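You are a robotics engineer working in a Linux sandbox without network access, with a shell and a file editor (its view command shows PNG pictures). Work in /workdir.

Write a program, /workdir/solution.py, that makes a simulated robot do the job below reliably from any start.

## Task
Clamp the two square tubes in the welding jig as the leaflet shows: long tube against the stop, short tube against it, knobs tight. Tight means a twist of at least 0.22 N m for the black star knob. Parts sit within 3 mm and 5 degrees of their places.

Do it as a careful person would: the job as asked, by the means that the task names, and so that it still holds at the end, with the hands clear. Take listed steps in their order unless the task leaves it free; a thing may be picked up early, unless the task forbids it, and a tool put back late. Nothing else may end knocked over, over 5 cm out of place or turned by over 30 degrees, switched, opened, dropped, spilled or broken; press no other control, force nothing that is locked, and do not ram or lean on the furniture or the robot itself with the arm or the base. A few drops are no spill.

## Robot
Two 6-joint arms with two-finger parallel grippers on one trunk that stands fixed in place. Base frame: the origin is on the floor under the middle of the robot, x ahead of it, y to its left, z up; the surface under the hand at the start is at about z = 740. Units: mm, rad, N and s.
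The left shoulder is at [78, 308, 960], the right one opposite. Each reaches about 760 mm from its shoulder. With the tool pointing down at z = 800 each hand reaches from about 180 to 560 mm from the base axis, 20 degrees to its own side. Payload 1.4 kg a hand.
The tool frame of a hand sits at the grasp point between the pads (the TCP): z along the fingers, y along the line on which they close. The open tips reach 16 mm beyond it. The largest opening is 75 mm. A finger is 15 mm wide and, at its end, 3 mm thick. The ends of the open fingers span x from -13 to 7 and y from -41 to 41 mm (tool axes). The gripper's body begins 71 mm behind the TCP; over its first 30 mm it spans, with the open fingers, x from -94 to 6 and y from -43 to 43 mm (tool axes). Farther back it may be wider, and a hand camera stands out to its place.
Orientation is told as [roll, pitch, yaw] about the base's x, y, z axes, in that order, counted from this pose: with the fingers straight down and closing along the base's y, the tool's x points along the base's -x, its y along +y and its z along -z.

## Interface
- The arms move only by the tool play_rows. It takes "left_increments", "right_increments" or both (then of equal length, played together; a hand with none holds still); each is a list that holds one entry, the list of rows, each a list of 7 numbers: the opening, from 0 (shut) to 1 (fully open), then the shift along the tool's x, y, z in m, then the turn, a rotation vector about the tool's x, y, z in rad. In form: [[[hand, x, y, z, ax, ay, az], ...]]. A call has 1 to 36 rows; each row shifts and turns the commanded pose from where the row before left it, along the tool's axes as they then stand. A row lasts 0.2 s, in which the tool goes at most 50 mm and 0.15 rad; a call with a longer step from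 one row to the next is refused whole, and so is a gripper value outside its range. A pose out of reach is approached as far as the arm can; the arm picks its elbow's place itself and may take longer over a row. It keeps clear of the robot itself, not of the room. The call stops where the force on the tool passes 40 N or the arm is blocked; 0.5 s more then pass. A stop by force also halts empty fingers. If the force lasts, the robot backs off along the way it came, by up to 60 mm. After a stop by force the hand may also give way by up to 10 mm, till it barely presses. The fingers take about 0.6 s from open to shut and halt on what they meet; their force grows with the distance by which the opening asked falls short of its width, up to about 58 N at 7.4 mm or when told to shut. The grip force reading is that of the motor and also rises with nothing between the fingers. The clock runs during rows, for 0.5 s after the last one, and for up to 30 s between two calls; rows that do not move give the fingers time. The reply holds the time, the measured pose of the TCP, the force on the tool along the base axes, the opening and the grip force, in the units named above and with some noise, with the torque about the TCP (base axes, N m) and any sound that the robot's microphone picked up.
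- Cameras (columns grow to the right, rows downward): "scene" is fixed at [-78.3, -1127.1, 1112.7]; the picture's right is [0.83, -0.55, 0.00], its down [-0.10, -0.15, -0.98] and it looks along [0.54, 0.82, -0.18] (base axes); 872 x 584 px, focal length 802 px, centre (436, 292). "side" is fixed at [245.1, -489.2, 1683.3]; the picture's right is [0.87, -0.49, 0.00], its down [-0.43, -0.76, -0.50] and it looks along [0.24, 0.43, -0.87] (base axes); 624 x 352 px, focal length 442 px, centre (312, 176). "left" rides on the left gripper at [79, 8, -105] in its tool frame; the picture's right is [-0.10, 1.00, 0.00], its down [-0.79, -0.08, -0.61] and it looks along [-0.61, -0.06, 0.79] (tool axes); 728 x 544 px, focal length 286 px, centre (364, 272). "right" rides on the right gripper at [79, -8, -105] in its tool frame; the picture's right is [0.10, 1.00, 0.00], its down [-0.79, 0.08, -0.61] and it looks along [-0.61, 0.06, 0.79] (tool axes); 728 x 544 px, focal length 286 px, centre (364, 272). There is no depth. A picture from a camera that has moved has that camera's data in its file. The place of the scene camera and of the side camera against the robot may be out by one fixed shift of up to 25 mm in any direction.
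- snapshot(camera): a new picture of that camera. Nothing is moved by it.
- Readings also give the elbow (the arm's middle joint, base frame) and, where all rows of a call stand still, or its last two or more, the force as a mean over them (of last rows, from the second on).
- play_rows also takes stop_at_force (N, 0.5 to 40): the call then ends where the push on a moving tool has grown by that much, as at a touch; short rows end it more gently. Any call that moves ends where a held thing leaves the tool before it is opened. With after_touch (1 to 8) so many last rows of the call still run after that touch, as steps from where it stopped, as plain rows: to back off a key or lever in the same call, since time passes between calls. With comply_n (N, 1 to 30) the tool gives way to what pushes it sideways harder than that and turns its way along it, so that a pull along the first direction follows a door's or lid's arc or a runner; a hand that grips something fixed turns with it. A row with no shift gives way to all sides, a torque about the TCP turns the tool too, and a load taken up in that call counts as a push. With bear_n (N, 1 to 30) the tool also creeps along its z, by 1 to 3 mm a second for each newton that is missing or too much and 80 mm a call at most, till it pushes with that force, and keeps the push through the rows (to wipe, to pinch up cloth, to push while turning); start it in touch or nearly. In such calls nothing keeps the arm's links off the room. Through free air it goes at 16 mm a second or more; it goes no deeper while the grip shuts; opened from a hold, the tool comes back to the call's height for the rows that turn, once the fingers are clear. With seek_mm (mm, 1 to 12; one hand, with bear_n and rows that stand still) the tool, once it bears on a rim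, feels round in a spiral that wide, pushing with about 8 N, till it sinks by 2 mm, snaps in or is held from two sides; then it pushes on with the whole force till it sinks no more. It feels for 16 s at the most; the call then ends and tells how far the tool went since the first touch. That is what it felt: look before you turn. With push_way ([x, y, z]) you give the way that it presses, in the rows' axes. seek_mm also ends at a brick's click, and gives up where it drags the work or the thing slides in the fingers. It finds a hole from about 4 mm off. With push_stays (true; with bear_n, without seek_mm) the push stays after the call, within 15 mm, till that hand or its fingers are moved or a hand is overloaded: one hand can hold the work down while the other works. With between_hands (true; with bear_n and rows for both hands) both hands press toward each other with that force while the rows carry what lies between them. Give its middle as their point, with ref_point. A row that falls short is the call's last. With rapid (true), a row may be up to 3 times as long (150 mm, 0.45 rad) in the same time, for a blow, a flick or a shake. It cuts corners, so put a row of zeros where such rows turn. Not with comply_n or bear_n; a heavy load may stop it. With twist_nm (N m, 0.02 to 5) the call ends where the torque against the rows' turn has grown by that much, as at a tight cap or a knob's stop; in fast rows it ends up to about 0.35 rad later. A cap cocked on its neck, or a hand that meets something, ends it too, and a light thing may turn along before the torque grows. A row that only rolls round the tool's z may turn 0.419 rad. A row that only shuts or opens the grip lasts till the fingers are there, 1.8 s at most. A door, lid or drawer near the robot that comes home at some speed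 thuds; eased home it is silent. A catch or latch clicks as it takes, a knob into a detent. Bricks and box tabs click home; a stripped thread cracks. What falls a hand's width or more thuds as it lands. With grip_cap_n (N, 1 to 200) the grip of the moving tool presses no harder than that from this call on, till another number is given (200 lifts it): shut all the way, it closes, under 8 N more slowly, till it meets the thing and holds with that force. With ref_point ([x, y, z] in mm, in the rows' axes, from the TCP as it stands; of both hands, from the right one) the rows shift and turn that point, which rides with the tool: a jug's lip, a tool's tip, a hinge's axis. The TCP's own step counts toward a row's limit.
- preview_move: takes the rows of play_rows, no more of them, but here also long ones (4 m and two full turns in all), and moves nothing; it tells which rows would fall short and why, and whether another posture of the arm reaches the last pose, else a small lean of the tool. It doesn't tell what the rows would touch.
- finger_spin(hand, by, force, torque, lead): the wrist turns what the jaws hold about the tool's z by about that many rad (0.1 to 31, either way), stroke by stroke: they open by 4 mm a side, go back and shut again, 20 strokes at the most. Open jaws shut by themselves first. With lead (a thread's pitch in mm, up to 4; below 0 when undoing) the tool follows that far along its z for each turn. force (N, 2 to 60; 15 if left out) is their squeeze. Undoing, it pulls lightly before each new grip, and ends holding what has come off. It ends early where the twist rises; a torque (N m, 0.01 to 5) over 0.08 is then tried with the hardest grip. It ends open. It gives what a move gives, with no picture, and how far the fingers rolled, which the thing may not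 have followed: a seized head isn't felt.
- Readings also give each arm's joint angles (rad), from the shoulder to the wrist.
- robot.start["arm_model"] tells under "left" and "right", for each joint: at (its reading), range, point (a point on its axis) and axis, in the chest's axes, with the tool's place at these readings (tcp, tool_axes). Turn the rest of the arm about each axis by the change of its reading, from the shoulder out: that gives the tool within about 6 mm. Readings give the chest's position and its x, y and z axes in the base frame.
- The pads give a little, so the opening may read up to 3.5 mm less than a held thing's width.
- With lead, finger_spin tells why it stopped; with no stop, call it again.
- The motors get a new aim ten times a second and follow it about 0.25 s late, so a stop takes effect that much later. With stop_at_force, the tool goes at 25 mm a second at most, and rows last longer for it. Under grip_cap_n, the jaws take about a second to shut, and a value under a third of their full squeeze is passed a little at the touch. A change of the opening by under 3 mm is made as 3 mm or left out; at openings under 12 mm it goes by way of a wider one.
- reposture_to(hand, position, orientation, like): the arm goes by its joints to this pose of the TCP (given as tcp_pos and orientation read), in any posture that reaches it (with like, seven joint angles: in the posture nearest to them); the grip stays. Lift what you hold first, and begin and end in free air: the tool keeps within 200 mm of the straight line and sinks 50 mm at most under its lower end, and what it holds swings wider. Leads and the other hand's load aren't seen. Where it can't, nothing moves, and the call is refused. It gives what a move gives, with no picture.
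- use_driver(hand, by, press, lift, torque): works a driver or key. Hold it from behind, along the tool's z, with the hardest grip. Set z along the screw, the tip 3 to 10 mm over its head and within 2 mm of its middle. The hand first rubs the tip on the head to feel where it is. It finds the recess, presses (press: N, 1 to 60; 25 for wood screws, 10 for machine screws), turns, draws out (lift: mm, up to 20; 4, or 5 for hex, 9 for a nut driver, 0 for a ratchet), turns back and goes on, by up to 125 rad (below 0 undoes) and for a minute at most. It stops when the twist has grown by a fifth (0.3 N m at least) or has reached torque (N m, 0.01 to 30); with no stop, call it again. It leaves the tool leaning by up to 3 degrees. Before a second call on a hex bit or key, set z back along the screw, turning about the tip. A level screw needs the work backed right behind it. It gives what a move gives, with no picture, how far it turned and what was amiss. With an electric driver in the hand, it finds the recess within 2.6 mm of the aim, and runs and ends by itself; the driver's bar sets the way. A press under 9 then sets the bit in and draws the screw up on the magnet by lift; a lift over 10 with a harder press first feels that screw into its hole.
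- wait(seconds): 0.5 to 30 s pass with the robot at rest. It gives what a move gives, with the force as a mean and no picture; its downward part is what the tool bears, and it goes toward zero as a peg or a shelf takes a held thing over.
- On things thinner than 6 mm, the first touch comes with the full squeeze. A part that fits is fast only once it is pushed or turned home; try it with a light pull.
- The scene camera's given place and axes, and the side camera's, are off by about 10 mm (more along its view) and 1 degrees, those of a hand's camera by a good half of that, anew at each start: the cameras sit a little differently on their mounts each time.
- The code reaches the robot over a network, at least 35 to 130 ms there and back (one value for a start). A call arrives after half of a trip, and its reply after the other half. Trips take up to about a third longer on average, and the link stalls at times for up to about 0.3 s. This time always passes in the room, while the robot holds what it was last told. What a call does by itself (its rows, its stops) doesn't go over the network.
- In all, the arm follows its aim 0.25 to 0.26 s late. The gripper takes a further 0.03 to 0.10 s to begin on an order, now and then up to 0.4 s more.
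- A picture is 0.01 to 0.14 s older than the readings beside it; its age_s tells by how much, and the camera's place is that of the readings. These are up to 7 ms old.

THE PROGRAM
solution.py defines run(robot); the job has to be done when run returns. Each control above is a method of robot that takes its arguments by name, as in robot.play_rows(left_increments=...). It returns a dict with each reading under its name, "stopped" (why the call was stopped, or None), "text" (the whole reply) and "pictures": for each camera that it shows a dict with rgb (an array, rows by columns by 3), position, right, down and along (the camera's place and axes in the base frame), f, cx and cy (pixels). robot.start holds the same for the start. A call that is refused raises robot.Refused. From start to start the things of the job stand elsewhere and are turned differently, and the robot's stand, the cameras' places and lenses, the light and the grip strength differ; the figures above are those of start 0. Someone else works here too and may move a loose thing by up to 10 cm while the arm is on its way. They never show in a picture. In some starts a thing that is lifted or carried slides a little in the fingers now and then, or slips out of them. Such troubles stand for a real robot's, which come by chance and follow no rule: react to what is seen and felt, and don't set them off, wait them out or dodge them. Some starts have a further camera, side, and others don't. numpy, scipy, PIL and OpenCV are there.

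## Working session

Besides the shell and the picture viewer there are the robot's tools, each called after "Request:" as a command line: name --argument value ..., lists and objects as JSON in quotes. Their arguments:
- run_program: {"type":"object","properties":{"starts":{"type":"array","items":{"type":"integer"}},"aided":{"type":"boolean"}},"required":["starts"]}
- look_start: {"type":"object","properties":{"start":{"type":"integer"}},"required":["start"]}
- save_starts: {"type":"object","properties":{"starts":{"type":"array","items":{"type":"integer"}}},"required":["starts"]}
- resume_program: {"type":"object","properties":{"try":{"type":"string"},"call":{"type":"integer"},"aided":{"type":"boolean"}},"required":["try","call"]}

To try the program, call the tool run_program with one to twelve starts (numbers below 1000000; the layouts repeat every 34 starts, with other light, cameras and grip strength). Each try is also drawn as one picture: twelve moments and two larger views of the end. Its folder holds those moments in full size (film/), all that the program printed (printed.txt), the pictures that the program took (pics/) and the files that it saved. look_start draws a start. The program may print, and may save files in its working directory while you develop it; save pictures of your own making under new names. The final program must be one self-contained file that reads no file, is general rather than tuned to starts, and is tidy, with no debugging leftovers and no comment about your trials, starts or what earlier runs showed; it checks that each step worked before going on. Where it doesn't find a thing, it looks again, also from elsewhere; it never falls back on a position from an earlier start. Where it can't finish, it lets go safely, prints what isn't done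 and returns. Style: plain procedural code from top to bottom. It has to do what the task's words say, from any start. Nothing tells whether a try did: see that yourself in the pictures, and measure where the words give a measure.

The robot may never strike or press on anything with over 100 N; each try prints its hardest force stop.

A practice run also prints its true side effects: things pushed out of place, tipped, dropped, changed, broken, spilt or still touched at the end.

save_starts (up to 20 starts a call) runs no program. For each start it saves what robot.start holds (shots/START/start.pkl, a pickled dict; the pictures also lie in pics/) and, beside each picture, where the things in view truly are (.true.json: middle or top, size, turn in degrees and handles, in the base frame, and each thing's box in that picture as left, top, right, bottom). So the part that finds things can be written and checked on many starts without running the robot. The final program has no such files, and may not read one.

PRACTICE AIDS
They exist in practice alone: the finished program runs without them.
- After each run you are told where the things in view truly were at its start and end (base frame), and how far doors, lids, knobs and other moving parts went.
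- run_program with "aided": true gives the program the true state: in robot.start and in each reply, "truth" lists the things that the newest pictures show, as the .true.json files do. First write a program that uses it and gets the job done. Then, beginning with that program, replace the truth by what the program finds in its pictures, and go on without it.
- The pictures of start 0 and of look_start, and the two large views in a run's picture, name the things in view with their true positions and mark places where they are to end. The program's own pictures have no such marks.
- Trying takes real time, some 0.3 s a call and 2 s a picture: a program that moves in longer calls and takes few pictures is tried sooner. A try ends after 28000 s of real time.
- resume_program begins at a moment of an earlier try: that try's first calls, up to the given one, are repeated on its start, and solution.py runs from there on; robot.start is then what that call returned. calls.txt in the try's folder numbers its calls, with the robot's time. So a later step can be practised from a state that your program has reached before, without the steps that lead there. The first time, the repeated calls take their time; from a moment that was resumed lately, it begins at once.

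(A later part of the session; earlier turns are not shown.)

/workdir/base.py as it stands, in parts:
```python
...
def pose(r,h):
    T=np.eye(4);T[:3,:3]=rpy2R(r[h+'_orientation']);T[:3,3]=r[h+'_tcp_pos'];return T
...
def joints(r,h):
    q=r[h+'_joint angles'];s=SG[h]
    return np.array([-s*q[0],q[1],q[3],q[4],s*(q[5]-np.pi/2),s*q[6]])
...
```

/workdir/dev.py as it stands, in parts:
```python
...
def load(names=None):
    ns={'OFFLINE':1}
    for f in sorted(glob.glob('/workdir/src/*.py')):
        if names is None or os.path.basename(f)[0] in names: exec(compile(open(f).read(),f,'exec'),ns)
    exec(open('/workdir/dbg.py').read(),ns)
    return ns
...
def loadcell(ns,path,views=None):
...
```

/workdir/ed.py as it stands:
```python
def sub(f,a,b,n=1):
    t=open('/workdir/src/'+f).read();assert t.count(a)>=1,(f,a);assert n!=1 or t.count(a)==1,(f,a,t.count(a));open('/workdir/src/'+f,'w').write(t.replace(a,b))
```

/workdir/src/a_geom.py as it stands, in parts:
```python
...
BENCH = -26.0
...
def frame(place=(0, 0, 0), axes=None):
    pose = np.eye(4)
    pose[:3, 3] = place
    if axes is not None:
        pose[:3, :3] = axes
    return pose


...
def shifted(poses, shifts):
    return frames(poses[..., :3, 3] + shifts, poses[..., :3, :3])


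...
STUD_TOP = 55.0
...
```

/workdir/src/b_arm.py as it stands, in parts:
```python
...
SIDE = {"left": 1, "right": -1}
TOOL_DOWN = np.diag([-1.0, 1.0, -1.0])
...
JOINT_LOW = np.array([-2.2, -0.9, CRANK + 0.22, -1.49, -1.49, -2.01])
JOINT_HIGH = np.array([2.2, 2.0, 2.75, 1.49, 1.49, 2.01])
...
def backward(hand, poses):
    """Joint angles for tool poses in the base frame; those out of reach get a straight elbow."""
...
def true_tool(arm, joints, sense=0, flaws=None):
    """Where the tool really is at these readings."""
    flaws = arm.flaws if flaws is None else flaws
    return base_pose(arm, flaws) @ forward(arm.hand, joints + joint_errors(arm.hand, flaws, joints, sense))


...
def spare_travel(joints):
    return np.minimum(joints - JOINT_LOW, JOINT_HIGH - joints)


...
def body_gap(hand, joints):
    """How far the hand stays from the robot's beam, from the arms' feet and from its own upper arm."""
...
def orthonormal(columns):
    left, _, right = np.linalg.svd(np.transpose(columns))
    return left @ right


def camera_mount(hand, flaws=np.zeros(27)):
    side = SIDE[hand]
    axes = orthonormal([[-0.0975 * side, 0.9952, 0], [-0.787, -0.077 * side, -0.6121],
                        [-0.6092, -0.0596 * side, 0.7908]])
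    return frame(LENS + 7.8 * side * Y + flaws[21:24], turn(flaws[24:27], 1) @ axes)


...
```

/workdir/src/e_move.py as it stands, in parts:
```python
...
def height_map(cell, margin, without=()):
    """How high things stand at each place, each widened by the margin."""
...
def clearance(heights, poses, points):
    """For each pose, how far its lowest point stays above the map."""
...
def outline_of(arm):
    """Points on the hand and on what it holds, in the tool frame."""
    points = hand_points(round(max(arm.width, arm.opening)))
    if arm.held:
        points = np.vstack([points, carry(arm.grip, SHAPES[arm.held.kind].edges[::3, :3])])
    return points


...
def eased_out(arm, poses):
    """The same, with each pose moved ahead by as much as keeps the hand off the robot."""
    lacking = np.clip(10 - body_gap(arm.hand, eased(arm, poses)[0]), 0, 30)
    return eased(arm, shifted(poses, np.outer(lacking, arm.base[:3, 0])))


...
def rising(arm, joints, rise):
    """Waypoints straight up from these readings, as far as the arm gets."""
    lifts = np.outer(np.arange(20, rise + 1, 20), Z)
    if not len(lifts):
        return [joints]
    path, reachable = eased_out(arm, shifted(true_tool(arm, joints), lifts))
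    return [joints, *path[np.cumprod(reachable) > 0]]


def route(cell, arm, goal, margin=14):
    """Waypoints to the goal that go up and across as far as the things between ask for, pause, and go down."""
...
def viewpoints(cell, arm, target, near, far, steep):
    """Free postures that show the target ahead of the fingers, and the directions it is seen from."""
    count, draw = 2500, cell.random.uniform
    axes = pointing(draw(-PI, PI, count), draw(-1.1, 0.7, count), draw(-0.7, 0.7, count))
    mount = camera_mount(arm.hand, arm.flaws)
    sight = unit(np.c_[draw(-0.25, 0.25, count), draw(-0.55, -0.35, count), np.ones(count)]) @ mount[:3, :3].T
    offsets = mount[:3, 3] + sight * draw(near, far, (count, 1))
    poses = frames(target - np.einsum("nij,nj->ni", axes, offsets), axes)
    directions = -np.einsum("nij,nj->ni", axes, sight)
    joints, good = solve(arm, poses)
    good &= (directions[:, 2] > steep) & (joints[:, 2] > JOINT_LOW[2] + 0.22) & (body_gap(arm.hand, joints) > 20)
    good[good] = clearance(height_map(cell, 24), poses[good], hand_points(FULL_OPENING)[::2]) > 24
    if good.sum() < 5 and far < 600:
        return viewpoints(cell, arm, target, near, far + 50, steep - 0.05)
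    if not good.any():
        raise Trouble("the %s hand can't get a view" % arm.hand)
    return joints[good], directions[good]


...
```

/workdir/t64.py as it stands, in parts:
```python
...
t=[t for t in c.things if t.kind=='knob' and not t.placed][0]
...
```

```bash
cd /workdir && cp final_v2.py solution.py && cat src/h_act.py
```

```text
# ---------------------------------------------------------------- keeping track of the things

SURVEY = [(-150, 200), (-150, 400), (10, 410), (170, 400), (170, 220), (10, 240)]


def others_than(cell, thing):
    return [other for other in cell.things if other is not thing and all(other is not arm.held for arm in cell.arms)]


def refit(cell, thing, views, prior):
    """Bring a thing's pose up to date. Tells whether the views show it about where it was."""
    model, others = SHAPES[thing.kind], others_than(cell, thing)
    fit, *moved = [fit_pose(views, model, guess, prior, others, slack=0.5 * (len(views) > 1))
                   for guess in [thing.pose, *search(views, model, [thing.pose], 14, others)]]
    fit = best_of([fit] + [other for other in moved if merit(other) > merit(fit) + 0.04])
    log("  refit", thing.kind, fit.score, fit.count, difference(fit.pose, thing.pose, model.middle) * [1, 1, 1, 57, 57, 57])  #DBG
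    tilted = len(views) == 1 and size(fit.pose[2, :3] - thing.pose[2, :3]) > 5 * DEG
    there = fit.score > min(least_score(thing.kind) - 0.07, 0.55) and fit.count > 20 and not tilted
    along = fit.pose[:3, 0]
    ends_unseen = thing.kind in TUBES and not is_fixed(fit, along, 2)
    if ends_unseen:
        fit.pose = shifted(fit.pose, along * (along @ (thing.pose - fit.pose)[:3, 3]))
    if there:
        thing.pose = grounded(cell, thing.kind, fit.pose)
    return there and not ends_unseen


def look_over(cell, arm, places, count, near=260):
    take_turn(cell, arm)
    return [view for x, y in places for view in look_at(cell, arm, np.array([x, y, BENCH]), near, near + 60, count)]


def look_for(cell, kind):
    """Search for a missing thing: around where it was last, farther around, and then all over the bench."""
    place, anywhere = cell.last_seen.get(kind, np.zeros(3)), np.array(SURVEY + [(0, 70), (-160, 40), (150, 70)])
    arms = sorted(cell.arms, key=lambda arm: size(to_shoulder(arm, place)))
    rounds = [([(arm, anywhere * [1, SIDE[arm.hand]], 3, 230) for arm in arms], 1000)]
    if kind in cell.last_seen:
        around = circle(100, 0, place, 5)[:, :2]
        rounds[:0] = [([(arms[0], [place[:2]], 4, 200)], 150), ([(arms[0], around, 2, 220)], 260)]
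    views = []
    for tours, reach in rounds:
        if missing(cell, kind):
            cell.ground = STUD_TOP
            views += [view for tour in tours for view in look_over(cell, *tour)]
            cell.ground = BENCH
            review(cell, views, place, reach)


def review(cell, views, place, reach):
    """Check the loose things within reach of a place against new views, and add those that turn up."""
    gone = []
    for thing in cell.things:
        chosen = best_views(views, middle_of(thing), [], 5)
        if not thing.placed and size((middle_of(thing) - place)[:2]) < reach and len(chosen) > 2:
            gone += [] if refit(cell, thing, chosen, rest_leeway(thing.kind)) else [thing]
    cell.things = [thing for thing in cell.things if thing not in gone]
    cell.last_seen.update({thing.kind: middle_of(thing) for thing in gone})
    detect(cell, views, np.maximum(place[:2] - reach, WORK_LOW), np.minimum(place[:2] + reach, WORK_HIGH))
    cell.things += [thing for thing in gone if thing.kind in SLABS and missing(cell, thing.kind)]


def forget(cell, thing):
    """Strike a thing off the list, so that it is looked for again."""
    cell.things.remove(thing)
    cell.last_seen[thing.kind] = middle_of(thing)


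def lose(cell, thing, why):
    forget(cell, thing)
    raise Trouble("the %s %s" % (thing.kind, why))


def plate_in(cell, view):
    """Where this view shows the plate; this takes up what the calibration leaves."""
    plate = cell.things[0]
    for prior in (leeway(1, 0.2), leeway(3, 0.8)):
        fit = fit_pose([view], SHAPES["plate"], plate.pose, prior, others_than(cell, plate), slack=0)
        if fit.score > 0.6:
            break
    log("  plate", fit.score, fit.count, difference(fit.pose, plate.pose, np.zeros(3)) * [1, 1, 1, 57, 57, 57])  #DBG
    return fit.pose if fit.score > 0.5 else plate.pose


# ---------------------------------------------------------------- holding

def miss(arm, tool):
    return difference(tool_of(arm), tool, np.zeros(3))


def settle(arm, tool, within):
    for _ in range(4):
        glide(arm, tool)
        if size(miss(arm, tool)[:3]) < within:
            break


def backed_off(tool, distance):
    """The tool's pose farther up, in the plane of the fingers."""
    return shifted(tool, distance * unit(Z - tool[2, 1] * tool[:3, 1]))


def check_held(cell, arm):
    """Make sure that the held thing is still between the fingers."""
    thing = arm.held
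    thing.pose = tool_of(arm) @ arm.grip
    if arm.width < 0.5 * arm.held_width:
        arm.held = None
        lose(cell, thing, "slipped out of the fingers")


def slips_of(model, pose, tool, hanging):
    """Poses that a held thing may have slipped into, each with the widths of the search for its edges."""
    across, along = tool[:3, 1], pose[:3, model.longest]
    along = along - (along @ across) * across
    changes = [(-sink * Z, swing, (4, 3, 2, 1.5, 1, 1)) for sink in ((0, 4, 8, 12) if hanging else (0,))
               for swing in (0, 10, -10, 22, -22, 36, -36)]
    if model.radius > 50:
        changes += [(slide * along, swing, (12, 8, 6, 4, 3, 2, 1.5, 1, 1)) for slide in range(-40, 41, 8)
                    for swing in (0, 6, -6)]
    return [(nudged(pose, np.r_[shift, swing * DEG * across], carry(tool, PADS)), spreads)
            for shift, swing, spreads in changes]


def measure_grip(cell, arm, view, level=None):
    """Measure how the held thing sits between the fingers. With a level, it rests at that height.

    With no end in sight, a tube's rounded edges can feign a slight tilt, which is therefore not believed.
    """
    check_held(cell, arm)
    model, tool, guess = SHAPES[arm.held.kind], view.tool, view.tool @ arm.grip
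    lever, view.held = carry(tool, PADS) - carry(guess, model.middle), []
    if level is None:
        prior = leeway((1.5, 0.4, 1.5), (1, 6, 1.5), tool[:3, :3], lever)
    else:
        guess = shifted(guess, (level - guess[2, 3]) * Z)
        prior = leeway((1.5, 0.4, 1.5), (1, 3, 1.5), tool[:3, :3], lever) + leeway((99, 99, 0.7), 99)
    fit = fit_pose([view], model, guess, prior, slack=0)
    if merit(fit) < 0.7:
        slipped = [fit_pose([view], model, slip, prior, spreads=spreads, slack=0)
                   for slip, spreads in slips_of(model, guess, tool, level is None)]
        to_beat = max(merit(fit) + 0.08, 0.5)
        gains = [merit(other) - to_beat - 0.2 * size(difference(other.pose, guess, model.middle)[3:])
                 if is_fixed(other, other.pose[:3, model.longest]) else 0 for other in slipped]
        fit = slipped[np.argmax(gains)] if max(gains) > 0 else fit
    if arm.held.kind in TUBES and not is_fixed(fit, fit.pose[:3, 0]) and size((fit.pose - guess)[:3, 0]) < 8 * DEG:
        untilted = leeway((0.1, 99, 0.1), (99, 0.1, 99), tool[:3, :3], lever)
        fit = fit_pose([view], model, guess, prior + untilted, slack=0)
    log("  in hand", level, fit.score, fit.count, difference(inverse(tool) @ fit.pose, arm.grip, carry(inverse(arm.grip), 8 * Z)) * [1, 1, 1, 57, 57, 57], "width", arm.width)  #DBG
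    if fit.score < 0.3 and fit.count > 30 and level is None:
        raise Trouble("the %s sits oddly in the fingers" % arm.held.kind)
    if fit.score > 0.45:
        arm.grip = inverse(tool) @ fit.pose
    view.held = [Record(kind=arm.held.kind, pose=tool @ arm.grip, halo=1.5)]


def hover_over(cell, arm, thing, offset):
    """Go above a thing that is to be gripped, and measure where it lies. Tells whether it is seen there."""
    travel_above(cell, arm, backed_off(thing.pose @ offset, 40), 10)
    return refit(cell, thing, [look(arm)], leeway((3, 3, 0.7), (2, 2, 4)))


def pick_up(cell, plan):
    arm, thing = plan.arm, plan.thing
    take_turn(cell, arm)
    offset, arm.opening = inverse(thing.pose) @ plan.tool, FULL_OPENING
    if not hover_over(cell, arm, thing, offset):
        if not refit(cell, thing, look_at(cell, arm, middle_of(thing), 180, 230, 3), rest_leeway(thing.kind)):
            lose(cell, thing, "is no longer where it was")
        hover_over(cell, arm, thing, offset)
    tool = thing.pose @ offset
    askew = min((inverse(offset) @ likeness for likeness, _ in likenesses(thing.kind)),
                key=lambda grip: size(grip - plan.grip))
    slant = size(difference(askew, plan.grip, np.zeros(3))[3:])
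    opening = arm.opening = plan.width + 15 * slant + 2 * plan.room
    glide(arm, backed_off(tool, 30))
    settle(arm, tool, 2)
    log("  at grip", miss(arm, tool) * [1, 1, 1, 57, 57, 57], arm.force, "slant", slant / DEG)  #DBG
    if size(miss(arm, tool)[:3]) < 5:
        if slant > 0.2:
            glide(arm, backed_off(tool, -16 * slant), 0.07, free=False)
        set_fingers(arm, 0)
    log("  closed", miss(arm, tool) * [1, 1, 1, 57, 57, 57], arm.width, arm.force, arm.reply[arm.hand + "_finger_force"])  #DBG
    if not plan.width - 5 < arm.width < plan.width + 4 + 15 * slant:
        set_fingers(arm, opening)
        glide(arm, backed_off(tool, 45))
        lose(cell, thing, "was not gripped as meant")
    astray = difference(inverse(tool_of(arm)) @ tool, np.eye(4), np.zeros(3))
    arm.held, arm.held_width = thing, plan.width
    arm.grip = nudged(plan.grip, astray * [1, 0, 1, 0, 1, 0], np.zeros(3))
    rise = sunk(height_map(cell, 4, [thing]), thing.kind, thing.pose[None])[0]
    glide(arm, shifted(tool_of(arm), (rise + 20) * Z), 0.2)
    check_held(cell, arm)
    if slant > 0.05 and arm.width > plan.width + 1 and thing.kind != "knob":
        arm.grip, arm.held_width = askew, round(arm.width)
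        raise Trouble("the %s is held askew" % thing.kind)


def let_go(arm):
    """Ease off, open the fingers and draw them back."""
    tool = tool_of(arm)
    glide(arm, tool, free=False)
    set_fingers(arm, arm.held_width + 2 * FINGER_ROOM)
    thing, arm.held = arm.held, None
    thing.pose = tool @ arm.grip
    if thing.kind == "bridge":
        tool = tool @ frame(-30 * Z)
        glide(arm, tool, 0.3)
    glide(arm, backed_off(tool, 45), 0.3)


def advance(arm, tool, way, start, end):
    """Move the tool by stages along a way through a pose till it is held up. Tells how far it got."""
    for stage in np.linspace(start, end, int(np.ceil((end - start) / 5)) + 1):
        glide(arm, shifted(tool, stage * way), 0.07, free=False)
        got = miss(arm, tool)[:3] @ way
        log("    stage", stage, miss(arm, tool) * [1, 1, 1, 57, 57, 57], arm.force)  #DBG
        if stage - got > 5.5:
            break
    return got


def has_room(cell, arm, tool):
    """Whether the hand can take this pose, give or take a little."""
    joints, reachable = eased(arm, tool[None])
    lean = size(difference(true_tool(arm, joints[0]), tool, np.zeros(3))[3:])
    gap = clearance(height_map(cell, 2, [arm.held]), tool[None], hand_points(arm.held_width))[0]
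    return reachable[0] and lean < 4 * DEG and gap > -3


def seat(cell, arm, target, depth):
    """Lower the held thing into its place by light taps, with a new look and aim after each."""
    left, lead = np.inf, np.zeros(3)
    for tap in range(20):
        view = look(arm)
        measure_grip(cell, arm, view)
        place = plate_in(cell, view) @ target
        log("  seen at", left, difference(view.tool @ arm.grip, place, np.zeros(3)) * [1, 1, 1, 57, 57, 57])  #DBG
        if left < depth - 2 and (view.tool @ arm.grip - place)[2, 3] < depth - 4.5:
            return
        if not has_room(cell, arm, target @ inverse(arm.grip)):
            raise Trouble("the %s has shifted in the fingers" % arm.held.kind)
        if left < depth + 4:
            measure_grip(cell, arm, view, place[2, 3] + depth - 0.5)
            log("  touch off", difference(view.tool @ arm.grip, place, np.zeros(3)) * [1, 1, 1, 57, 57, 57])  #DBG
            lead = np.clip(lead - 0.4 * (view.tool @ arm.grip - place)[:3, 3] * [1, 1, 0], -3.5, 3.5)
        spiral = turn(Z, 2.4 * tap) @ X * 0.6 * max(tap - 3, 0) ** 0.5
        tool = shifted(place @ inverse(arm.grip), lead + spiral)
        for height in (13, 9, 5):
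            glide(arm, shifted(tool, (depth + height) * Z), 0.2)
        log("    over", lead, miss(arm, tool) * [1, 1, 1, 57, 57, 57])  #DBG
        if size(miss(arm, tool)[:2]) > 10:
            raise Trouble("the %s is caught beside its place" % arm.held.kind)
        left = -advance(arm, tool, -Z, 7 - depth, 12)
        check_held(cell, arm)
        if left < depth - 5:
            log("  seated after", tap + 1, left)  #DBG
            return
        if left >= depth + 4:
            glide(arm, shifted(tool_of(arm), 10 * Z), 0.2)
    raise Trouble("the %s doesn't go into its place" % arm.held.kind)


def set_down(cell, arm, tool):
    """Put the held thing down on the level or into a hole, to be taken with another grip."""
    thing, target = arm.held, tool @ arm.grip
    in_hole = thing.kind in PINNED and np.linalg.norm(HOLES - target[:3, 3], axis=1).min() < 1
    travel_above(cell, arm, tool, 25 + PIN * in_hole)
    if in_hole:
        seat(cell, arm, target, PIN)
    else:
        with contextlib.suppress(Trouble):
            measure_grip(cell, arm, look(arm))
        advance(arm, target @ inverse(arm.grip), -Z, -3, 12)
    let_go(arm)
    thing.pose = target


def shove(cell, tube, goal):
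    """Slide a tube along its cradles with the shut fingers, till it touches."""
    plan = plan_shove(cell, tube, goal)
    log("shove", plan.arm.hand, plan.cost, plan.touch[:3, 2], plan.touch[:3, 1])  #DBG
    if not np.isfinite(plan.cost):
        raise Trouble("no hand can push the %s home" % tube.kind)
    arm = plan.arm
    take_turn(cell, arm)
    arm.opening = 0
    travel_above(cell, arm, plan.start, 30)
    settle(arm, plan.start, 2)
    glide(arm, shifted(plan.touch, 16 * goal[:3, 0]), 0.07, free=False)
    log("  shoved", miss(arm, plan.touch) * [1, 1, 1, 57, 57, 57], arm.force)  #DBG
    gap = -miss(arm, plan.touch)[:3] @ goal[:3, 0]
    glide(arm, plan.start, 0.2)
    arm.opening, tube.pose = FULL_OPENING, shifted(goal, -max(gap, 0) * goal[:3, 0])
    glide(arm, shifted(plan.start, 30 * Z))
    if gap > 4:
        raise Trouble("the %s doesn't slide home" % tube.kind)


def drag(cell, thing):
    """Press on a thing that no grip can take and draw it in. A stretched arm is soft, so the aim lies well below."""
    plan = plan_drag(cell, thing)
    log("drag", plan.arm.hand, plan.cost, plan.tool[:3, 2], plan.tool[:3, 1], plan.tool[:3, 3], plan.stroke)  #DBG
    if not np.isfinite(plan.cost):
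        lose(cell, thing, "lies where no grip takes it to its place")
    arm = plan.arm
    take_turn(cell, arm)
    arm.opening = 0
    travel_above(cell, arm, plan.tool, 30)
    settle(arm, plan.tool, 2)
    start = shifted(plan.tool, 12 * plan.way - 60 * Z)
    glide(arm, start, 0.07, free=False)
    log("  pressed", miss(arm, plan.tool) * [1, 1, 1, 57, 57, 57], arm.force)  #DBG
    follow(arm, eased(arm, straight(start, shifted(start, plan.stroke * plan.way), 10))[0], 0.1, free=False)
    log("  dragged", miss(arm, plan.tool) * [1, 1, 1, 57, 57, 57], arm.force)  #DBG
    glide(arm, shifted(tool_of(arm), 40 * Z), 0.2)
    arm.opening, thing.pose = FULL_OPENING, shifted(thing.pose, plan.stroke * plan.way)
    forget(cell, thing)


def put_aside(cell, arm, rests=None):
    """Set the held thing down at a handy free place, if there is one."""
    thing = arm.held
    grip = Record(tools=inverse(arm.grip)[None], widths=np.array([arm.held_width]), drawbacks=np.zeros(1))
    stations, drawbacks = way_stations(cell, thing, 400, rests)
    costs, tools = grip_costs(arm, height_map(cell, 4, [thing]), thing.kind, stations, grip, likenesses(thing.kind))
    costs = costs[:, 0] + np.where(drawbacks > 0, drawbacks, 5)
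    if np.isfinite(costs.min()):
        with contextlib.suppress(Trouble):
            glide(arm, shifted(tool_of(arm), 30 * Z))
            set_down(cell, arm, tools[costs.argmin(), 0].astype(float))


def free_hand(cell, arm):
    """Open the fingers. What they hold is set down first: flat, else as it hangs, else right below."""
    if arm.held:
        put_aside(cell, arm)
    thing = arm.held
    if arm.held:
        put_aside(cell, arm, [(tool_of(arm) @ arm.grip)[:3, :3]])
    if arm.held:
        advance(arm, tool_of(arm), -Z, 5, tool_of(arm)[2, 3] - BENCH)
        let_go(arm)
    if thing in cell.things:
        forget(cell, thing)
    if arm.opening == 0:
        set_fingers(arm, arm.width + 2 * FINGER_ROOM)


# ---------------------------------------------------------------- screwing

THREAD_LENGTH, THREAD_PITCH = 7.3, 1.25
KNOB_WIDTH = 35.4
TIGHT = 0.48


def turn_knob(arm, poses, start, end):
    """One stroke; where the knob resists, on by small steps. Tells whether it has become tight."""
    angle = start
    while angle < end - 1:
        stroke = eased(arm, poses(np.r_[np.arange(angle + 10, end, 10), end]))[0]
        if follow(arm, stroke, 0.65, free=False, twist_nm=0.3):
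            return False
        angle = max(angle + 1, angle - miss(arm, poses([angle])[0])[5] / DEG)
        twists = [0.0]
        while angle < end + 6 and (len(twists) < 5 or max(twists[-2:]) > 0.12):
            angle += 3
            follow(arm, eased(arm, poses([angle]))[0], free=False)
            twists.append(arm.reply[arm.hand + "_ft_torque"][2])
            log("    twist", angle, twists[-1], miss(arm, poses([angle])[0]) * [1, 1, 1, 57, 57, 57], arm.reply["stopped"], [line for line in arm.reply["text"].split("\n") if "sound" in line or "crack" in line])  #DBG
            if np.mean(twists[-2:]) > TIGHT:
                return True
    return False


def screw_down(cell, knob, goal):
    """Turn a knob that sits on its stud, stroke by stroke, till it is tight."""
    plan = plan_strokes(cell, knob, goal)
    log("strokes", plan.arm.hand, plan.cost, plan.start, plan.end, "tilt", np.arcsin(plan.tool[2, :2]) / DEG, plan.tool[:3, 3])  #DBG
    if not np.isfinite(plan.cost):
        raise Trouble("no hand can turn the knob")
    arm, height = plan.arm, np.clip(knob.pose[2, 3] - goal[2, 3], 0, THREAD_LENGTH)

    def poses(angles, rise=0):
        return goal @ frames((max(height, 0) + rise) * Z, spins(2, -np.array(angles) * DEG)) @ plan.tool

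    take_turn(cell, arm)
    arm.opening = KNOB_WIDTH + 2 * FINGER_ROOM
    travel_above(cell, arm, poses([plan.start])[0], 35)
    goal = plate_in(cell, look(arm)) @ goal
    settle(arm, poses([plan.start])[0], 2)
    tight = False
    while not tight and height > -THREAD_LENGTH:
        set_fingers(arm, 0)
        if not 26 < arm.width < KNOB_WIDTH + 2:
            break
        tight = turn_knob(arm, functools.partial(poses, rise=-2 * (height > 4)), plan.start, plan.end)
        log("  stroke", height, arm.width, miss(arm, poses([plan.end])[0]) * [1, 1, 1, 57, 57, 57], arm.force, arm.reply[arm.hand + "_ft_torque"])  #DBG
        height -= THREAD_PITCH * (plan.end - plan.start) / 360
        if not tight:
            set_fingers(arm, KNOB_WIDTH + 2 * FINGER_ROOM)
            follow(arm, eased(arm, poses(np.arange(plan.end, plan.start - 1, -10)))[0])
    arm.held, arm.held_width, arm.grip = knob, KNOB_WIDTH, inverse(plan.tool)
    let_go(arm)
    return tight
```

```bash
cd /workdir && ls runs/047_start220/pics | grep json | tail -56 | paste -s; cat runs/047_start220/pics/251_left.json; echo; grep -n checkpoint runs/048_start220/log.txt | head -8; cat dev.py | head -60; sed -n 1,200p src/b_arm.py | grep -n "def \|^[A-Z_]* =" 
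```

```text
126_left.json	128_left.json	131_left.json	140_left.json	153_left.json	155_left.json	164_left.json	177_left.json	179_left.json	186_left.json	199_left.json	201_left.json	203_left.json	206_left.json	208_left.json	209_left.json	210_left.json	211_left.json	212_left.json	213_left.json	214_left.json	215_left.json	216_left.json	217_left.json	218_left.json	219_left.json	220_left.json	221_left.json	222_left.json	223_left.json	224_left.json	225_left.json	227_left.json	228_left.json	229_left.json	230_left.json	231_left.json	232_left.json	233_left.json	234_left.json	235_left.json	236_left.json	237_left.json	238_left.json	239_left.json	240_left.json	241_left.json	242_left.json	243_left.json	244_left.json	245_left.json	246_left.json	247_left.json	249_left.json	250_left.json	251_left.json
{"position": [628.8, 426.7, 958.4], "right": [-0.7124, -0.6947, -0.0999], "down": [-0.6668, 0.6255, 0.4051], "along": [-0.2189, 0.3551, -0.9089], "f": 285.9, "cx": 364.0, "cy": 272.0, "age_s": 0.037}
45:== checkpoint 105 ready t 167.1 90.4 views 51 MB 405 cpu 41.84
62:== checkpoint 127 step t 224.5 90.4 views 54 MB 405 cpu 44.06
86:== checkpoint 153 step t 269.1 90.4 views 58 MB 405 cpu 45.82
103:== checkpoint 173 step t 301.1 90.4 views 61 MB 405 cpu 47.1
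142:== checkpoint 209 step t 351.9 90.4 views 67 MB 405 cpu 49.34
159:== checkpoint 230 step t 383.2 90.4 views 70 MB 405 cpu 51.23
178:== checkpoint 258 step t 387.2 433.2 views 73 MB 405 cpu 53.24
197:== checkpoint 285 step t 387.2 482.2 views 76 MB 405 cpu 55.1
import glob,pickle,sys,os
def load(names=None):
    ns={'OFFLINE':1}
    for f in sorted(glob.glob('/workdir/src/*.py')):
        if names is None or os.path.basename(f)[0] in names: exec(compile(open(f).read(),f,'exec'),ns)
    exec(open('/workdir/dbg.py').read(),ns)
    return ns
def overlay(ns,view,items,half=None,centre=None,k=4,gamma=.7,others=()):
    import numpy as np,cv2
    im=np.clip(255*(np.maximum(view.image[...,::-1],0)/255.)**gamma,0,255).astype(np.uint8)
    o=np.zeros(2)
    if half:
        c=ns['project'](view,np.array([centre]))[0][0].round().astype(int);c=np.clip(c,-half,[728+half,544+half]);o=c-half
        im=cv2.warpAffine(im,np.float32([[1,0,-o[0]],[0,1,-o[1]]]),(2*half,2*half))
    im=cv2.resize(im,None,fx=k,fy=k,interpolation=cv2.INTER_CUBIC)
    for model,pose in items:
        e=ns['visible_edges'](view,model,pose,others)
        for u in ns['project'](view,ns['carry'](pose,e[:,:3]))[0]:
            cv2.circle(im,tuple((((u-o+.5)*k-.5)*4).round().astype(int).tolist()),4 if k>=2 else 2,(0,255,0),-1,cv2.LINE_AA,2)
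    return im

def loadcell(ns,path,views=None):
    views=path.endswith('cell.pkl') if views is None else views
    import numpy as np,cv2
    R=ns['Record'];d=pickle.load(open(path,'rb'))
    cell=R(arms=[R(hand=a['hand'],base=a['base'],flaws=a['flaws'],sightings=[R(**s) for s in a['sightings']],held=None,width=75,opening=75,sense=np.zeros(6)) for a in d['arms']],things=[R(**t) for t in d['things']],views=[],ground=-26.,working=None,last_seen={},random=np.random.default_rng(0))
    vp=os.path.dirname(path)+'/views.pkl'
    L=open(os.path.dirname(path)+'/log.txt').read().split('\n')
    for a in cell.arms:
        p=[float(l.split()[2]) for l in L if l.startswith('plate '+a.hand)]
        a.sharpness=np.clip(p[-1]/.89,.7,1)**.5 if p and not os.environ.get('RAW') else 1
    if views and os.path.exists(vp):
        f=open(vp,'rb')
        while f.peek(1):d['views'].append(pickle.load(f))
    for v in d['views']:
        v=dict(v);im=cv2.imdecode(v.pop('jpg'),1);m=cv2.imdecode(v.pop('mask'),0)>0
        v['held']=[R(kind=k,pose=p,halo=1.5) for k,p in v['held']];v['hand']=[R(corners=c,planes=p) for c,p in v.pop('solids')]
        cell.views.append(R(image=im,clear=m,arm=cell.arms[v['h']=='right'],**v))
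    return cell
def recal(ns,cell):
    for v in cell.views:
        v.tool=ns['true_tool'](v.arm,v.joints,v.sense);v.camera=v.tool@ns['camera_mount'](v.arm.hand,v.arm.flaws)
def show(v,g=.7):
    import numpy as np
    return np.clip(255*(v.image[...,::-1]/255.)**g,0,255).astype(np.uint8)
def truth(s):
    import numpy as np
    from truth import things
    T=things(s%34);pl=np.array([t for t in T if 'plate' in t['name']][0]['centre']);pl[2]=766;out=[]
    for t in T:
        n=t['name'];k='long tube' if 'long' in n else 'short tube' if 'short' in n else n.split()[-1]
        if k not in('leaflet','plate') and not any(o[0]==k and np.linalg.norm(o[1]+pl-t['centre'])<6 for o in out):out.append((k,np.array(t['centre'])-pl,t['yaw'],t['tilt']))
    return out
3:SIDE = {"left": 1, "right": -1}
4:TOOL_DOWN = np.diag([-1.0, 1.0, -1.0])
5:WRIST_TO_TCP = np.array([44, 0, 166.3])
6:LENS = np.array([79.2, 0, -105])
8:JOINT_LOW = np.array([-2.2, -0.9, CRANK + 0.22, -1.49, -1.49, -2.01])
9:JOINT_HIGH = np.array([2.2, 2.0, 2.75, 1.49, 1.49, 2.01])
10:JOINT_MARGINS = np.array([0.15, 0.15, 0.2, 0.15, 0.15, 0.15])
11:FRICTION_LAG = np.array([2, 6, 1, 3, 4, 3]) * 1e-3
12:BEAM = SHAPES["beam"].corners
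13:HAND_HULL = np.vstack([rectangle(-94, 7, -52, 52, -52), rectangle(-94, 7, -52, 52, -101),
18:USUAL_FLAWS = np.r_[np.zeros(11), np.array([0.04, 0.04, 0.36, 0.8, -0.09, -0.02, 0, -0.02, -0.045, -0.05]) * DEG,
20:FLAW_SPREADS = np.r_[60, 60, 20, np.array([1.2, 1.2, 10, 2, 2, 2.5, 2.5, 3, 0.03, 0.04, 0.2, 0.3]) * DEG,
24:def shoulder(hand):
28:def pointing(yaw, pitch, roll):
33:def linkage(hand, joints):
48:def forward(hand, joints):
52:def backward(hand, poses):
66:def gravity_torques(hand, joints):
79:def joint_errors(hand, flaws, joints, sense):
84:def base_pose(arm, flaws):
89:def to_shoulder(arm, place):
94:def true_tool(arm, joints, sense=0, flaws=None):
100:def solve(arm, poses):
109:def spare_travel(joints):
113:def distance_to_link(points, start, end):
119:def body_gap(hand, joints):
128:def orthonormal(columns):
133:def camera_mount(hand, flaws=np.zeros(27)):
140:def joints_read(hand, reply):
145:def refined(hand, joints, pose):
```

```bash
cd /workdir && sed -n 1,150p src/b_arm.py; grep -n "leaflet" src/*.py | cut -c1-200
cat > t60.py <<'E'
import dev,json,numpy as np,cv2
ns=dev.load();globals().update({k:v for k,v in ns.items() if not k.startswith('__')})
cell=dev.loadcell(ns,'runs/048_start220/state173.pkl')
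arm=cell.arms[0]
print([(t.kind,t.pose[:3,3].round()) for t in cell.things])
for n in (199,201,203,206,208,251):
    d=json.load(open('runs/047_start220/pics/%d_left.json'%n))
    cam=np.eye(4);cam[:3,:3]=orthonormal([d['right'],d['down'],d['along']]) if 0 else np.array([d['right'],d['down'],d['along']]).T;cam[:3,3]=d['position']
    tool=cam@np.linalg.inv(camera_mount('left'))
    j=backward('left',tool);arm.joints=j
    T=true_tool(arm,j)
    print(n,tool[:3,3].round(),j.round(2),T[:3,3].round(),[clearance(height_map(cell,m),T[None],outline_of(arm)).round(1) for m in (24,14,4)],body_gap('left',j[None]).round(),'rising',len(rising(arm,j,140)))
E
python3 t60.py
```

```text
# ---------------------------------------------------------------- the arms' kinematics

SIDE = {"left": 1, "right": -1}
TOOL_DOWN = np.diag([-1.0, 1.0, -1.0])
WRIST_TO_TCP = np.array([44, 0, 166.3])
LENS = np.array([79.2, 0, -105])
UPPER_ARM, FOREARM, CRANK, WRIST_LINK = 264.0, np.hypot(245, 60), np.arctan2(60, 245), 74.0
JOINT_LOW = np.array([-2.2, -0.9, CRANK + 0.22, -1.49, -1.49, -2.01])
JOINT_HIGH = np.array([2.2, 2.0, 2.75, 1.49, 1.49, 2.01])
JOINT_MARGINS = np.array([0.15, 0.15, 0.2, 0.15, 0.15, 0.15])
FRICTION_LAG = np.array([2, 6, 1, 3, 4, 3]) * 1e-3
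BEAM = SHAPES["beam"].corners
HAND_HULL = np.vstack([rectangle(-94, 7, -52, 52, -52), rectangle(-94, 7, -52, 52, -101),
                       rectangle(73, 97, -20, 20, -101), rectangle(73, 97, -20, 20, -125),
                       rectangle(-84, -4, -40, 40, -160), rectangle(-8, 6, -40, 40, 16)])

# How an arm differs from its readings: base (6), joint zeros (5), sag (4), play (6), camera (6).
USUAL_FLAWS = np.r_[np.zeros(11), np.array([0.04, 0.04, 0.36, 0.8, -0.09, -0.02, 0, -0.02, -0.045, -0.05]) * DEG,
                    np.zeros(6)]
FLAW_SPREADS = np.r_[60, 60, 20, np.array([1.2, 1.2, 10, 2, 2, 2.5, 2.5, 3, 0.03, 0.04, 0.2, 0.3]) * DEG,
                     np.full(6, 0.03 * DEG), 5, 5, 5, np.full(3, 0.6 * DEG)]


def shoulder(hand):
    return np.array([60.0, 300.0 * SIDE[hand], 960.0])


def pointing(yaw, pitch, roll):
    """The tool's axes at these angles from pointing straight down."""
    return spins(2, yaw) @ spins(1, pitch) @ spins(0, roll) @ TOOL_DOWN


def linkage(hand, joints):
    """The tool's pose in the base frame, and a point on and the direction of each joint's axis."""
    axes = spins(2, joints[..., 0])
    place = shoulder(hand) + 0 * axes[..., 0]
    pivots, directions = [place], [axes[..., 2]]
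    links = [(20, 0, 0), (0, 0, UPPER_ARM), (245, 0, 60), (0, 0, -WRIST_LINK), (0, 0, 0)]
    for joint, (link, axis, zero) in enumerate(zip(links, (1, 1, 1, 0, 2), (0, PI / 2, PI / 2, 0, 0)), 1):
        place = place + axes @ np.array(link, float)
        pivots.append(place)
        directions.append(axes[..., axis])
        axes = axes @ spins(axis, joints[..., joint] - zero)
    axes = axes @ TOOL_DOWN
    return frames(place + axes @ WRIST_TO_TCP, axes), np.stack(pivots, -2), np.stack(directions, -2)


def forward(hand, joints):
    return linkage(hand, joints)[0]


def backward(hand, poses):
    """Joint angles for tool poses in the base frame; those out of reach get a straight elbow."""
    wrist = poses[..., :3, 3] - poses[..., :3, :3] @ WRIST_TO_TCP - shoulder(hand)
    swing = np.arctan2(wrist[..., 1], wrist[..., 0])
    rest = spins(2, -swing) @ poses[..., :3, :3] @ TOOL_DOWN
    pitch = np.arctan2(rest[..., 0, 2], rest[..., 2, 2])
    out = np.hypot(wrist[..., 0], wrist[..., 1]) + WRIST_LINK * np.sin(pitch) - 20
    up = wrist[..., 2] + WRIST_LINK * np.cos(pitch)
    bend = np.arccos(np.clip((out ** 2 + up ** 2 - UPPER_ARM ** 2 - FOREARM ** 2) / (2 * UPPER_ARM * FOREARM), -1, 1))
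    lift = np.arctan2(out, up) - np.arctan2(FOREARM * np.sin(bend), UPPER_ARM + FOREARM * np.cos(bend))
    return np.stack([swing, lift, bend + CRANK, pitch + PI - lift - bend - CRANK,
                     np.arcsin(np.clip(-rest[..., 1, 2], -1, 1)), np.arctan2(rest[..., 1, 0], rest[..., 1, 1])], -1)


def gravity_torques(hand, joints):
    """What the arm's own weight puts on each joint, in N m."""
    tool, pivots, directions = linkage(hand, joints)
    wrist, along = pivots[..., 4, :], tool[..., :3, 2]
    masses = [(1.4, pivots[..., 1:3, :].mean(-2)), (1.0, pivots[..., 2:4, :].mean(-2)), (0.45, wrist),
              (0.35, wrist + 25 * along), (0.7, wrist + 80 * along)]
    torques = np.zeros(joints.shape)
    for carriers, (mass, middle) in enumerate(masses, 2):
        moments = np.cross(middle[..., None, :] - pivots, -9.81e-3 * mass * Z)
        torques[..., :carriers] += np.sum(moments * directions, -1)[..., :carriers]
    return torques


def joint_errors(hand, flaws, joints, sense):
    sag = gravity_torques(hand, joints) * np.r_[0, flaws[11:15], 0]
    return np.r_[0, flaws[6:11]] + sag + flaws[15:21] * sense


def base_pose(arm, flaws):
    """The robot's base frame, as this arm sees it in the jig's frame."""
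    return arm.base @ nudged(np.eye(4), flaws[:6], shoulder(arm.hand))


def to_shoulder(arm, place):
    """The level way from a place to the arm's shoulder."""
    return (carry(arm.base, shoulder(arm.hand)) - place) * [1, 1, 0]


def true_tool(arm, joints, sense=0, flaws=None):
    """Where the tool really is at these readings."""
    flaws = arm.flaws if flaws is None else flaws
    return base_pose(arm, flaws) @ forward(arm.hand, joints + joint_errors(arm.hand, flaws, joints, sense))


def solve(arm, poses):
    """The readings at which the tool really has these poses, and which of them can be reached."""
    bent = backward(arm.hand, inverse(base_pose(arm, arm.flaws)) @ poses)
    joints, near = bent.copy(), (spare_travel(bent).min(-1) > -0.2) & (bent[..., 2] > CRANK + 0.1)
    for _ in range(2):
        joints[near] = bent[near] - joint_errors(arm.hand, arm.flaws, joints[near], 0)
    return joints, near & (spare_travel(joints).min(-1) > 0)


def spare_travel(joints):
    return np.minimum(joints - JOINT_LOW, JOINT_HIGH - joints)


def distance_to_link(points, start, end):
    link, offsets = (end - start)[..., None, :], points - start[..., None, :]
    shares = np.clip(np.sum(offsets * link, -1) / np.sum(link * link, -1), 0, 1)
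    return np.linalg.norm(offsets - shares[..., None] * link, axis=-1)


def body_gap(hand, joints):
    """How far the hand stays from the robot's beam, from the arms' feet and from its own upper arm."""
    tool, pivots, _ = linkage(hand, joints)
    points, foot = carry_all(tool, HAND_HULL), shoulder("left")
    beam = np.linalg.norm(points - np.clip(points, BEAM.min(0), BEAM.max(0)), axis=-1) - 8
    feet = distance_to_link(np.abs(points), foot - 90 * Z, foot) - 75
    return np.min([beam, feet, distance_to_link(points, pivots[:, 1], pivots[:, 2]) - 65], axis=(0, 2))


def orthonormal(columns):
    left, _, right = np.linalg.svd(np.transpose(columns))
    return left @ right


def camera_mount(hand, flaws=np.zeros(27)):
    side = SIDE[hand]
    axes = orthonormal([[-0.0975 * side, 0.9952, 0], [-0.787, -0.077 * side, -0.6121],
                        [-0.6092, -0.0596 * side, 0.7908]])
    return frame(LENS + 7.8 * side * Y + flaws[21:24], turn(flaws[24:27], 1) @ axes)


def joints_read(hand, reply):
    angles, side = reply[hand + "_joint angles"], SIDE[hand]
    return np.array([-side * angles[0], angles[1], angles[3], angles[4], side * (angles[5] - PI / 2), side * angles[6]])


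def refined(hand, joints, pose):
    """The coarse joint readings, brought into line with a finer reading of the tool's pose."""
    tool, pivots, directions = linkage(hand, joints)
    rates = np.r_[np.cross(directions, tool[:3, 3] - pivots).T, 200 * directions.T]
    change = difference(pose, tool, np.zeros(3)) * [1, 1, 1, 200, 200, 200]
    return joints + np.linalg.solve(rates.T @ rates + 30 ** 2 * np.eye(6), rates.T @ change)
src/a_geom.py:1:"""Clamp two square tubes in the welding jig, in the order of the leaflet.
src/a_geom.py:253:def leaflet_shape():
src/a_geom.py:254:    """The room behind the plate in which the leaflet leans, as a flight of steps."""
src/a_geom.py:267:          "leaflet": leaflet_shape(), "beam": beam_shape()}
src/e_move.py:282:                Record(kind="leaflet", pose=np.eye(4), halo=-60, placed=True)]
src/f_find.py:300:        return all(distance_from(thing, place) > (15 if thing.kind == "leaflet" else 2) for thing in cell.things
[('plate', array([0., 0., 0.])), ('leaflet', array([0., 0., 0.])), ('board', array([ -27., -305.,  -27.])), ('rack', array([-20., 260., -27.])), ('bridge', array([ -31., -313.,   -9.])), ('cradle', array([50., 50.,  0.])), ('cradle', array([ 50., -50.,   0.])), ('cradle', array([0., 0., 0.])), ('cradle', array([186., 312., -12.])), ('stop', array([ 60., 260.,  -8.])), ('long tube', array([  83., -308.,    4.])), ('short tube', array([  18., -307.,    4.])), ('knob', array([-143., -427.,  -17.])), ('knob', array([-208., -261.,  -26.]))]
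199 [437. 134. 834.] [-0.36  0.92  1.1   1.22 -0.04  0.33] [-2.  1. 66.] [array([-5.9]), array([-5.1]), array([49.1])] [116.] rising 8
201 [620. 437. 827.] [0.14 1.18 0.66 0.93 0.56 0.86] [181. 307.  63.] [array([33.9]), array([72.4]), array([72.4])] [186.] rising 8
203 [576. 454. 858.] [ 0.38  1.    0.84  1.06 -0.04  1.25] [138. 328.  92.] [array([73.6]), array([73.6]), array([73.6])] [178.] rising 8
206 [569. 501. 820.] [ 0.63  1.19  0.87  1.05 -0.71  1.94] [126. 375.  49.] [array([46.]), array([46.]), array([46.])] [186.] rising 8
208 [600. 473. 837.] [ 0.43  1.09  0.82  1.07 -0.19  2.01] [160. 347.  70.] [array([38.6]), array([72.9]), array([74.7])] [178.] rising 1
251 [601. 473. 838.] [ 0.43  1.09  0.81  1.07 -0.19  2.01] [161. 347.  72.] [array([39.1]), array([74.2]), array([76.])] [177.] rising 1
```

```bash
cd /workdir && cp -r src src_047 && cat > t61.py <<'E'
import dev,json,numpy as np,cv2,sys
ns=dev.load();globals().update({k:v for k,v in ns.items() if not k.startswith('__')})
cell=dev.loadcell(ns,'runs/048_start220/state173.pkl')
arm=cell.arms[0]
d=json.load(open('runs/047_start220/pics/251_left.json'))
cam=np.eye(4);cam[:3,:3]=np.array([d['right'],d['down'],d['along']]).T;cam[:3,3]=d['position']
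stuck=backward('left',cam@np.linalg.inv(camera_mount('left')))
def home(arm):return backward(arm.hand, frame([250, 490 * SIDE[arm.hand], 990], TOOL_DOWN))
def can(arm,j):
    arm.joints=j;cell.ground=STUD_TOP
    try:route(cell,arm,home(arm));return True
    except Trouble:return False
    finally:cell.ground=BENCH
print('stuck posture',stuck,can(arm,stuck),STUD_TOP)
rng=np.random.default_rng(1);bad=[];N=0
for arm in cell.arms:
    for k in range(40):
        t=np.r_[rng.uniform(-230,260),rng.uniform(-50,450)*SIDE[arm.hand],BENCH]
        try:J,_=viewpoints(cell,arm,t,180,230,0.6)
        except Trouble:continue
        J=J[np.argsort(spare_travel(J).min(1))[:6]]
        for j in J:
            j=j+rng.normal(0,.008,6);N+=1
            if not can(arm,j):bad.append((arm.hand,j.round(2),spare_travel(j).round(2),true_tool(arm,j)[:3,3].round(),len(rising(arm,j,140))))
print(len(bad),'of',N)
for b in bad[:14]:print(*b)
E
time python3 t61.py
```

```text
stuck posture [ 0.43  1.09  0.81  1.07 -0.19  2.01] False 55.0
8 of 480
left [ 0.    0.3   2.26  0.34 -0.07 -2.01] [ 2.2   1.2   0.49  1.15  1.42 -0.  ] [-24. 200.  47.] 1
left [ 0.68  0.42  1.97  0.54 -0.32 -2.02] [ 1.52  1.32  0.78  0.95  1.17 -0.01] [-57. 423.  65.] 1
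left [ 0.92  0.41  2.54 -0.49 -0.32  2.02] [ 1.28  1.31  0.21  1.    1.17 -0.01] [-81. 428.  58.] 1
left [ 0.53  0.82  1.29  1.45 -0.43 -2.02] [ 1.67  1.18  0.83  0.04  1.06 -0.01] [-45. 335.  66.] 1
left [-0.38  0.93  1.05  1.07 -0.07 -2.01] [ 1.82  1.07  0.59  0.42  1.42 -0.  ] [115.   1.  74.] 1
right [ 0.9   0.5   2.19  0.1   0.31 -2.02] [ 1.3   1.4   0.56  1.39  1.18 -0.01] [-192.  -71.   23.] 1
right [0.57 0.83 1.23 1.09 0.66 2.03] [ 1.63  1.17  0.77  0.4   0.83 -0.02] [ -16. -119.   76.] 1
right [0.29 0.66 1.69 1.49 0.25 2.01] [ 1.91  1.34  1.06 -0.    1.24  0.  ] [-136. -357.   79.] 1
real	0m44.735s
user	0m43.993s
sys	0m0.888s
```

```bash
cd /workdir && python3 - <<'E'
from ed import sub
sub('src/e_move.py','''    """Waypoints straight up from these readings, as far as the arm gets."""
    lifts = np.outer(np.arange(20, rise + 1, 20), Z)
    if not len(lifts):
        return [joints]
    path, reachable = eased_out(arm, shifted(true_tool(arm, joints), lifts))
''','''    """Waypoints straight up from these readings, as far as the arm gets. A joint at its limit is eased off it."""
    lifts = np.outer(np.arange(20, rise + 1, 20), Z)
    if not len(lifts):
        return [joints]
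    start = true_tool(arm, np.clip(joints, JOINT_LOW + 0.02, JOINT_HIGH - 0.02))
    path, reachable = eased_out(arm, shifted(start, lifts))
''')
sub('src/e_move.py','''    good &= (directions[:, 2] > steep) & (joints[:, 2] > JOINT_LOW[2] + 0.22) & (body_gap(arm.hand, joints) > 20)
''','''    good &= (directions[:, 2] > steep) & (joints[:, 2] > JOINT_LOW[2] + 0.22) & (body_gap(arm.hand, joints) > 20)
''')
E
time python3 t61.py; cat ed.py
```

```text
stuck posture [ 0.43  1.09  0.81  1.07 -0.19  2.01] False 55.0
8 of 480
left [ 0.    0.3   2.26  0.34 -0.07 -2.01] [ 2.2   1.2   0.49  1.15  1.42 -0.  ] [-24. 200.  47.] 1
left [ 0.68  0.42  1.97  0.54 -0.32 -2.02] [ 1.52  1.32  0.78  0.95  1.17 -0.01] [-57. 423.  65.] 1
left [ 0.92  0.41  2.54 -0.49 -0.32  2.02] [ 1.28  1.31  0.21  1.    1.17 -0.01] [-81. 428.  58.] 1
left [ 0.53  0.82  1.29  1.45 -0.43 -2.02] [ 1.67  1.18  0.83  0.04  1.06 -0.01] [-45. 335.  66.] 1
left [-0.38  0.93  1.05  1.07 -0.07 -2.01] [ 1.82  1.07  0.59  0.42  1.42 -0.  ] [115.   1.  74.] 1
right [ 0.9   0.5   2.19  0.1   0.31 -2.02] [ 1.3   1.4   0.56  1.39  1.18 -0.01] [-192.  -71.   23.] 1
right [0.57 0.83 1.23 1.09 0.66 2.03] [ 1.63  1.17  0.77  0.4   0.83 -0.02] [ -16. -119.   76.] 1
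right [0.29 0.66 1.69 1.49 0.25 2.01] [ 1.91  1.34  1.06 -0.    1.24  0.  ] [-136. -357.   79.] 1
def sub(f,a,b,n=1):
    t=open('/workdir/src/'+f).read();assert t.count(a)>=1,(f,a);assert n!=1 or t.count(a)==1,(f,a,t.count(a));open('/workdir/src/'+f,'w').write(t.replace(a,b))Traceback (most recent call last):
  File "<stdin>", line 2, in <module>
  File "/workdir/ed.py", line 2, in sub
    t=open('/workdir/src/'+f).read();assert t.count(a)>=1,(f,a);assert n!=1 or t.count(a)==1,(f,a,t.count(a));open('/workdir/src/'+f,'w').write(t.replace(a,b))
      ~~~~^^^^^^^^^^^^^^^^^^^
FileNotFoundError: [Errno 2] No such file or directory: '/workdir/src/src/e_move.py'

real	0m45.615s
user	0m44.881s
sys	0m0.896s
```

```bash
cd /workdir && python3 - <<'E'
from ed import sub
sub('e_move.py','''    """Waypoints straight up from these readings, as far as the arm gets."""
    lifts = np.outer(np.arange(20, rise + 1, 20), Z)
    if not len(lifts):
        return [joints]
    path, reachable = eased_out(arm, shifted(true_tool(arm, joints), lifts))
''','''    """Waypoints straight up from these readings, as far as the arm gets. A joint at its limit is eased off it."""
    lifts = np.outer(np.arange(20, rise + 1, 20), Z)
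    if not len(lifts):
        return [joints]
    start = true_tool(arm, np.clip(joints, JOINT_LOW + 0.02, JOINT_HIGH - 0.02))
    path, reachable = eased_out(arm, shifted(start, lifts))
''')
E
time python3 t61.py; sed -e 's/range(40)/range(150)/; s/default_rng(1)/default_rng(2)/' t61.py > t62.py; python3 t62.py
```

```text
stuck posture [ 0.43  1.09  0.81  1.07 -0.19  2.01] True 55.0
0 of 480
stuck posture [ 0.43  1.09  0.81  1.07 -0.19  2.01] True 55.0
0 of 1799
real	0m39.494s
user	0m38.671s
sys	0m0.996s
```

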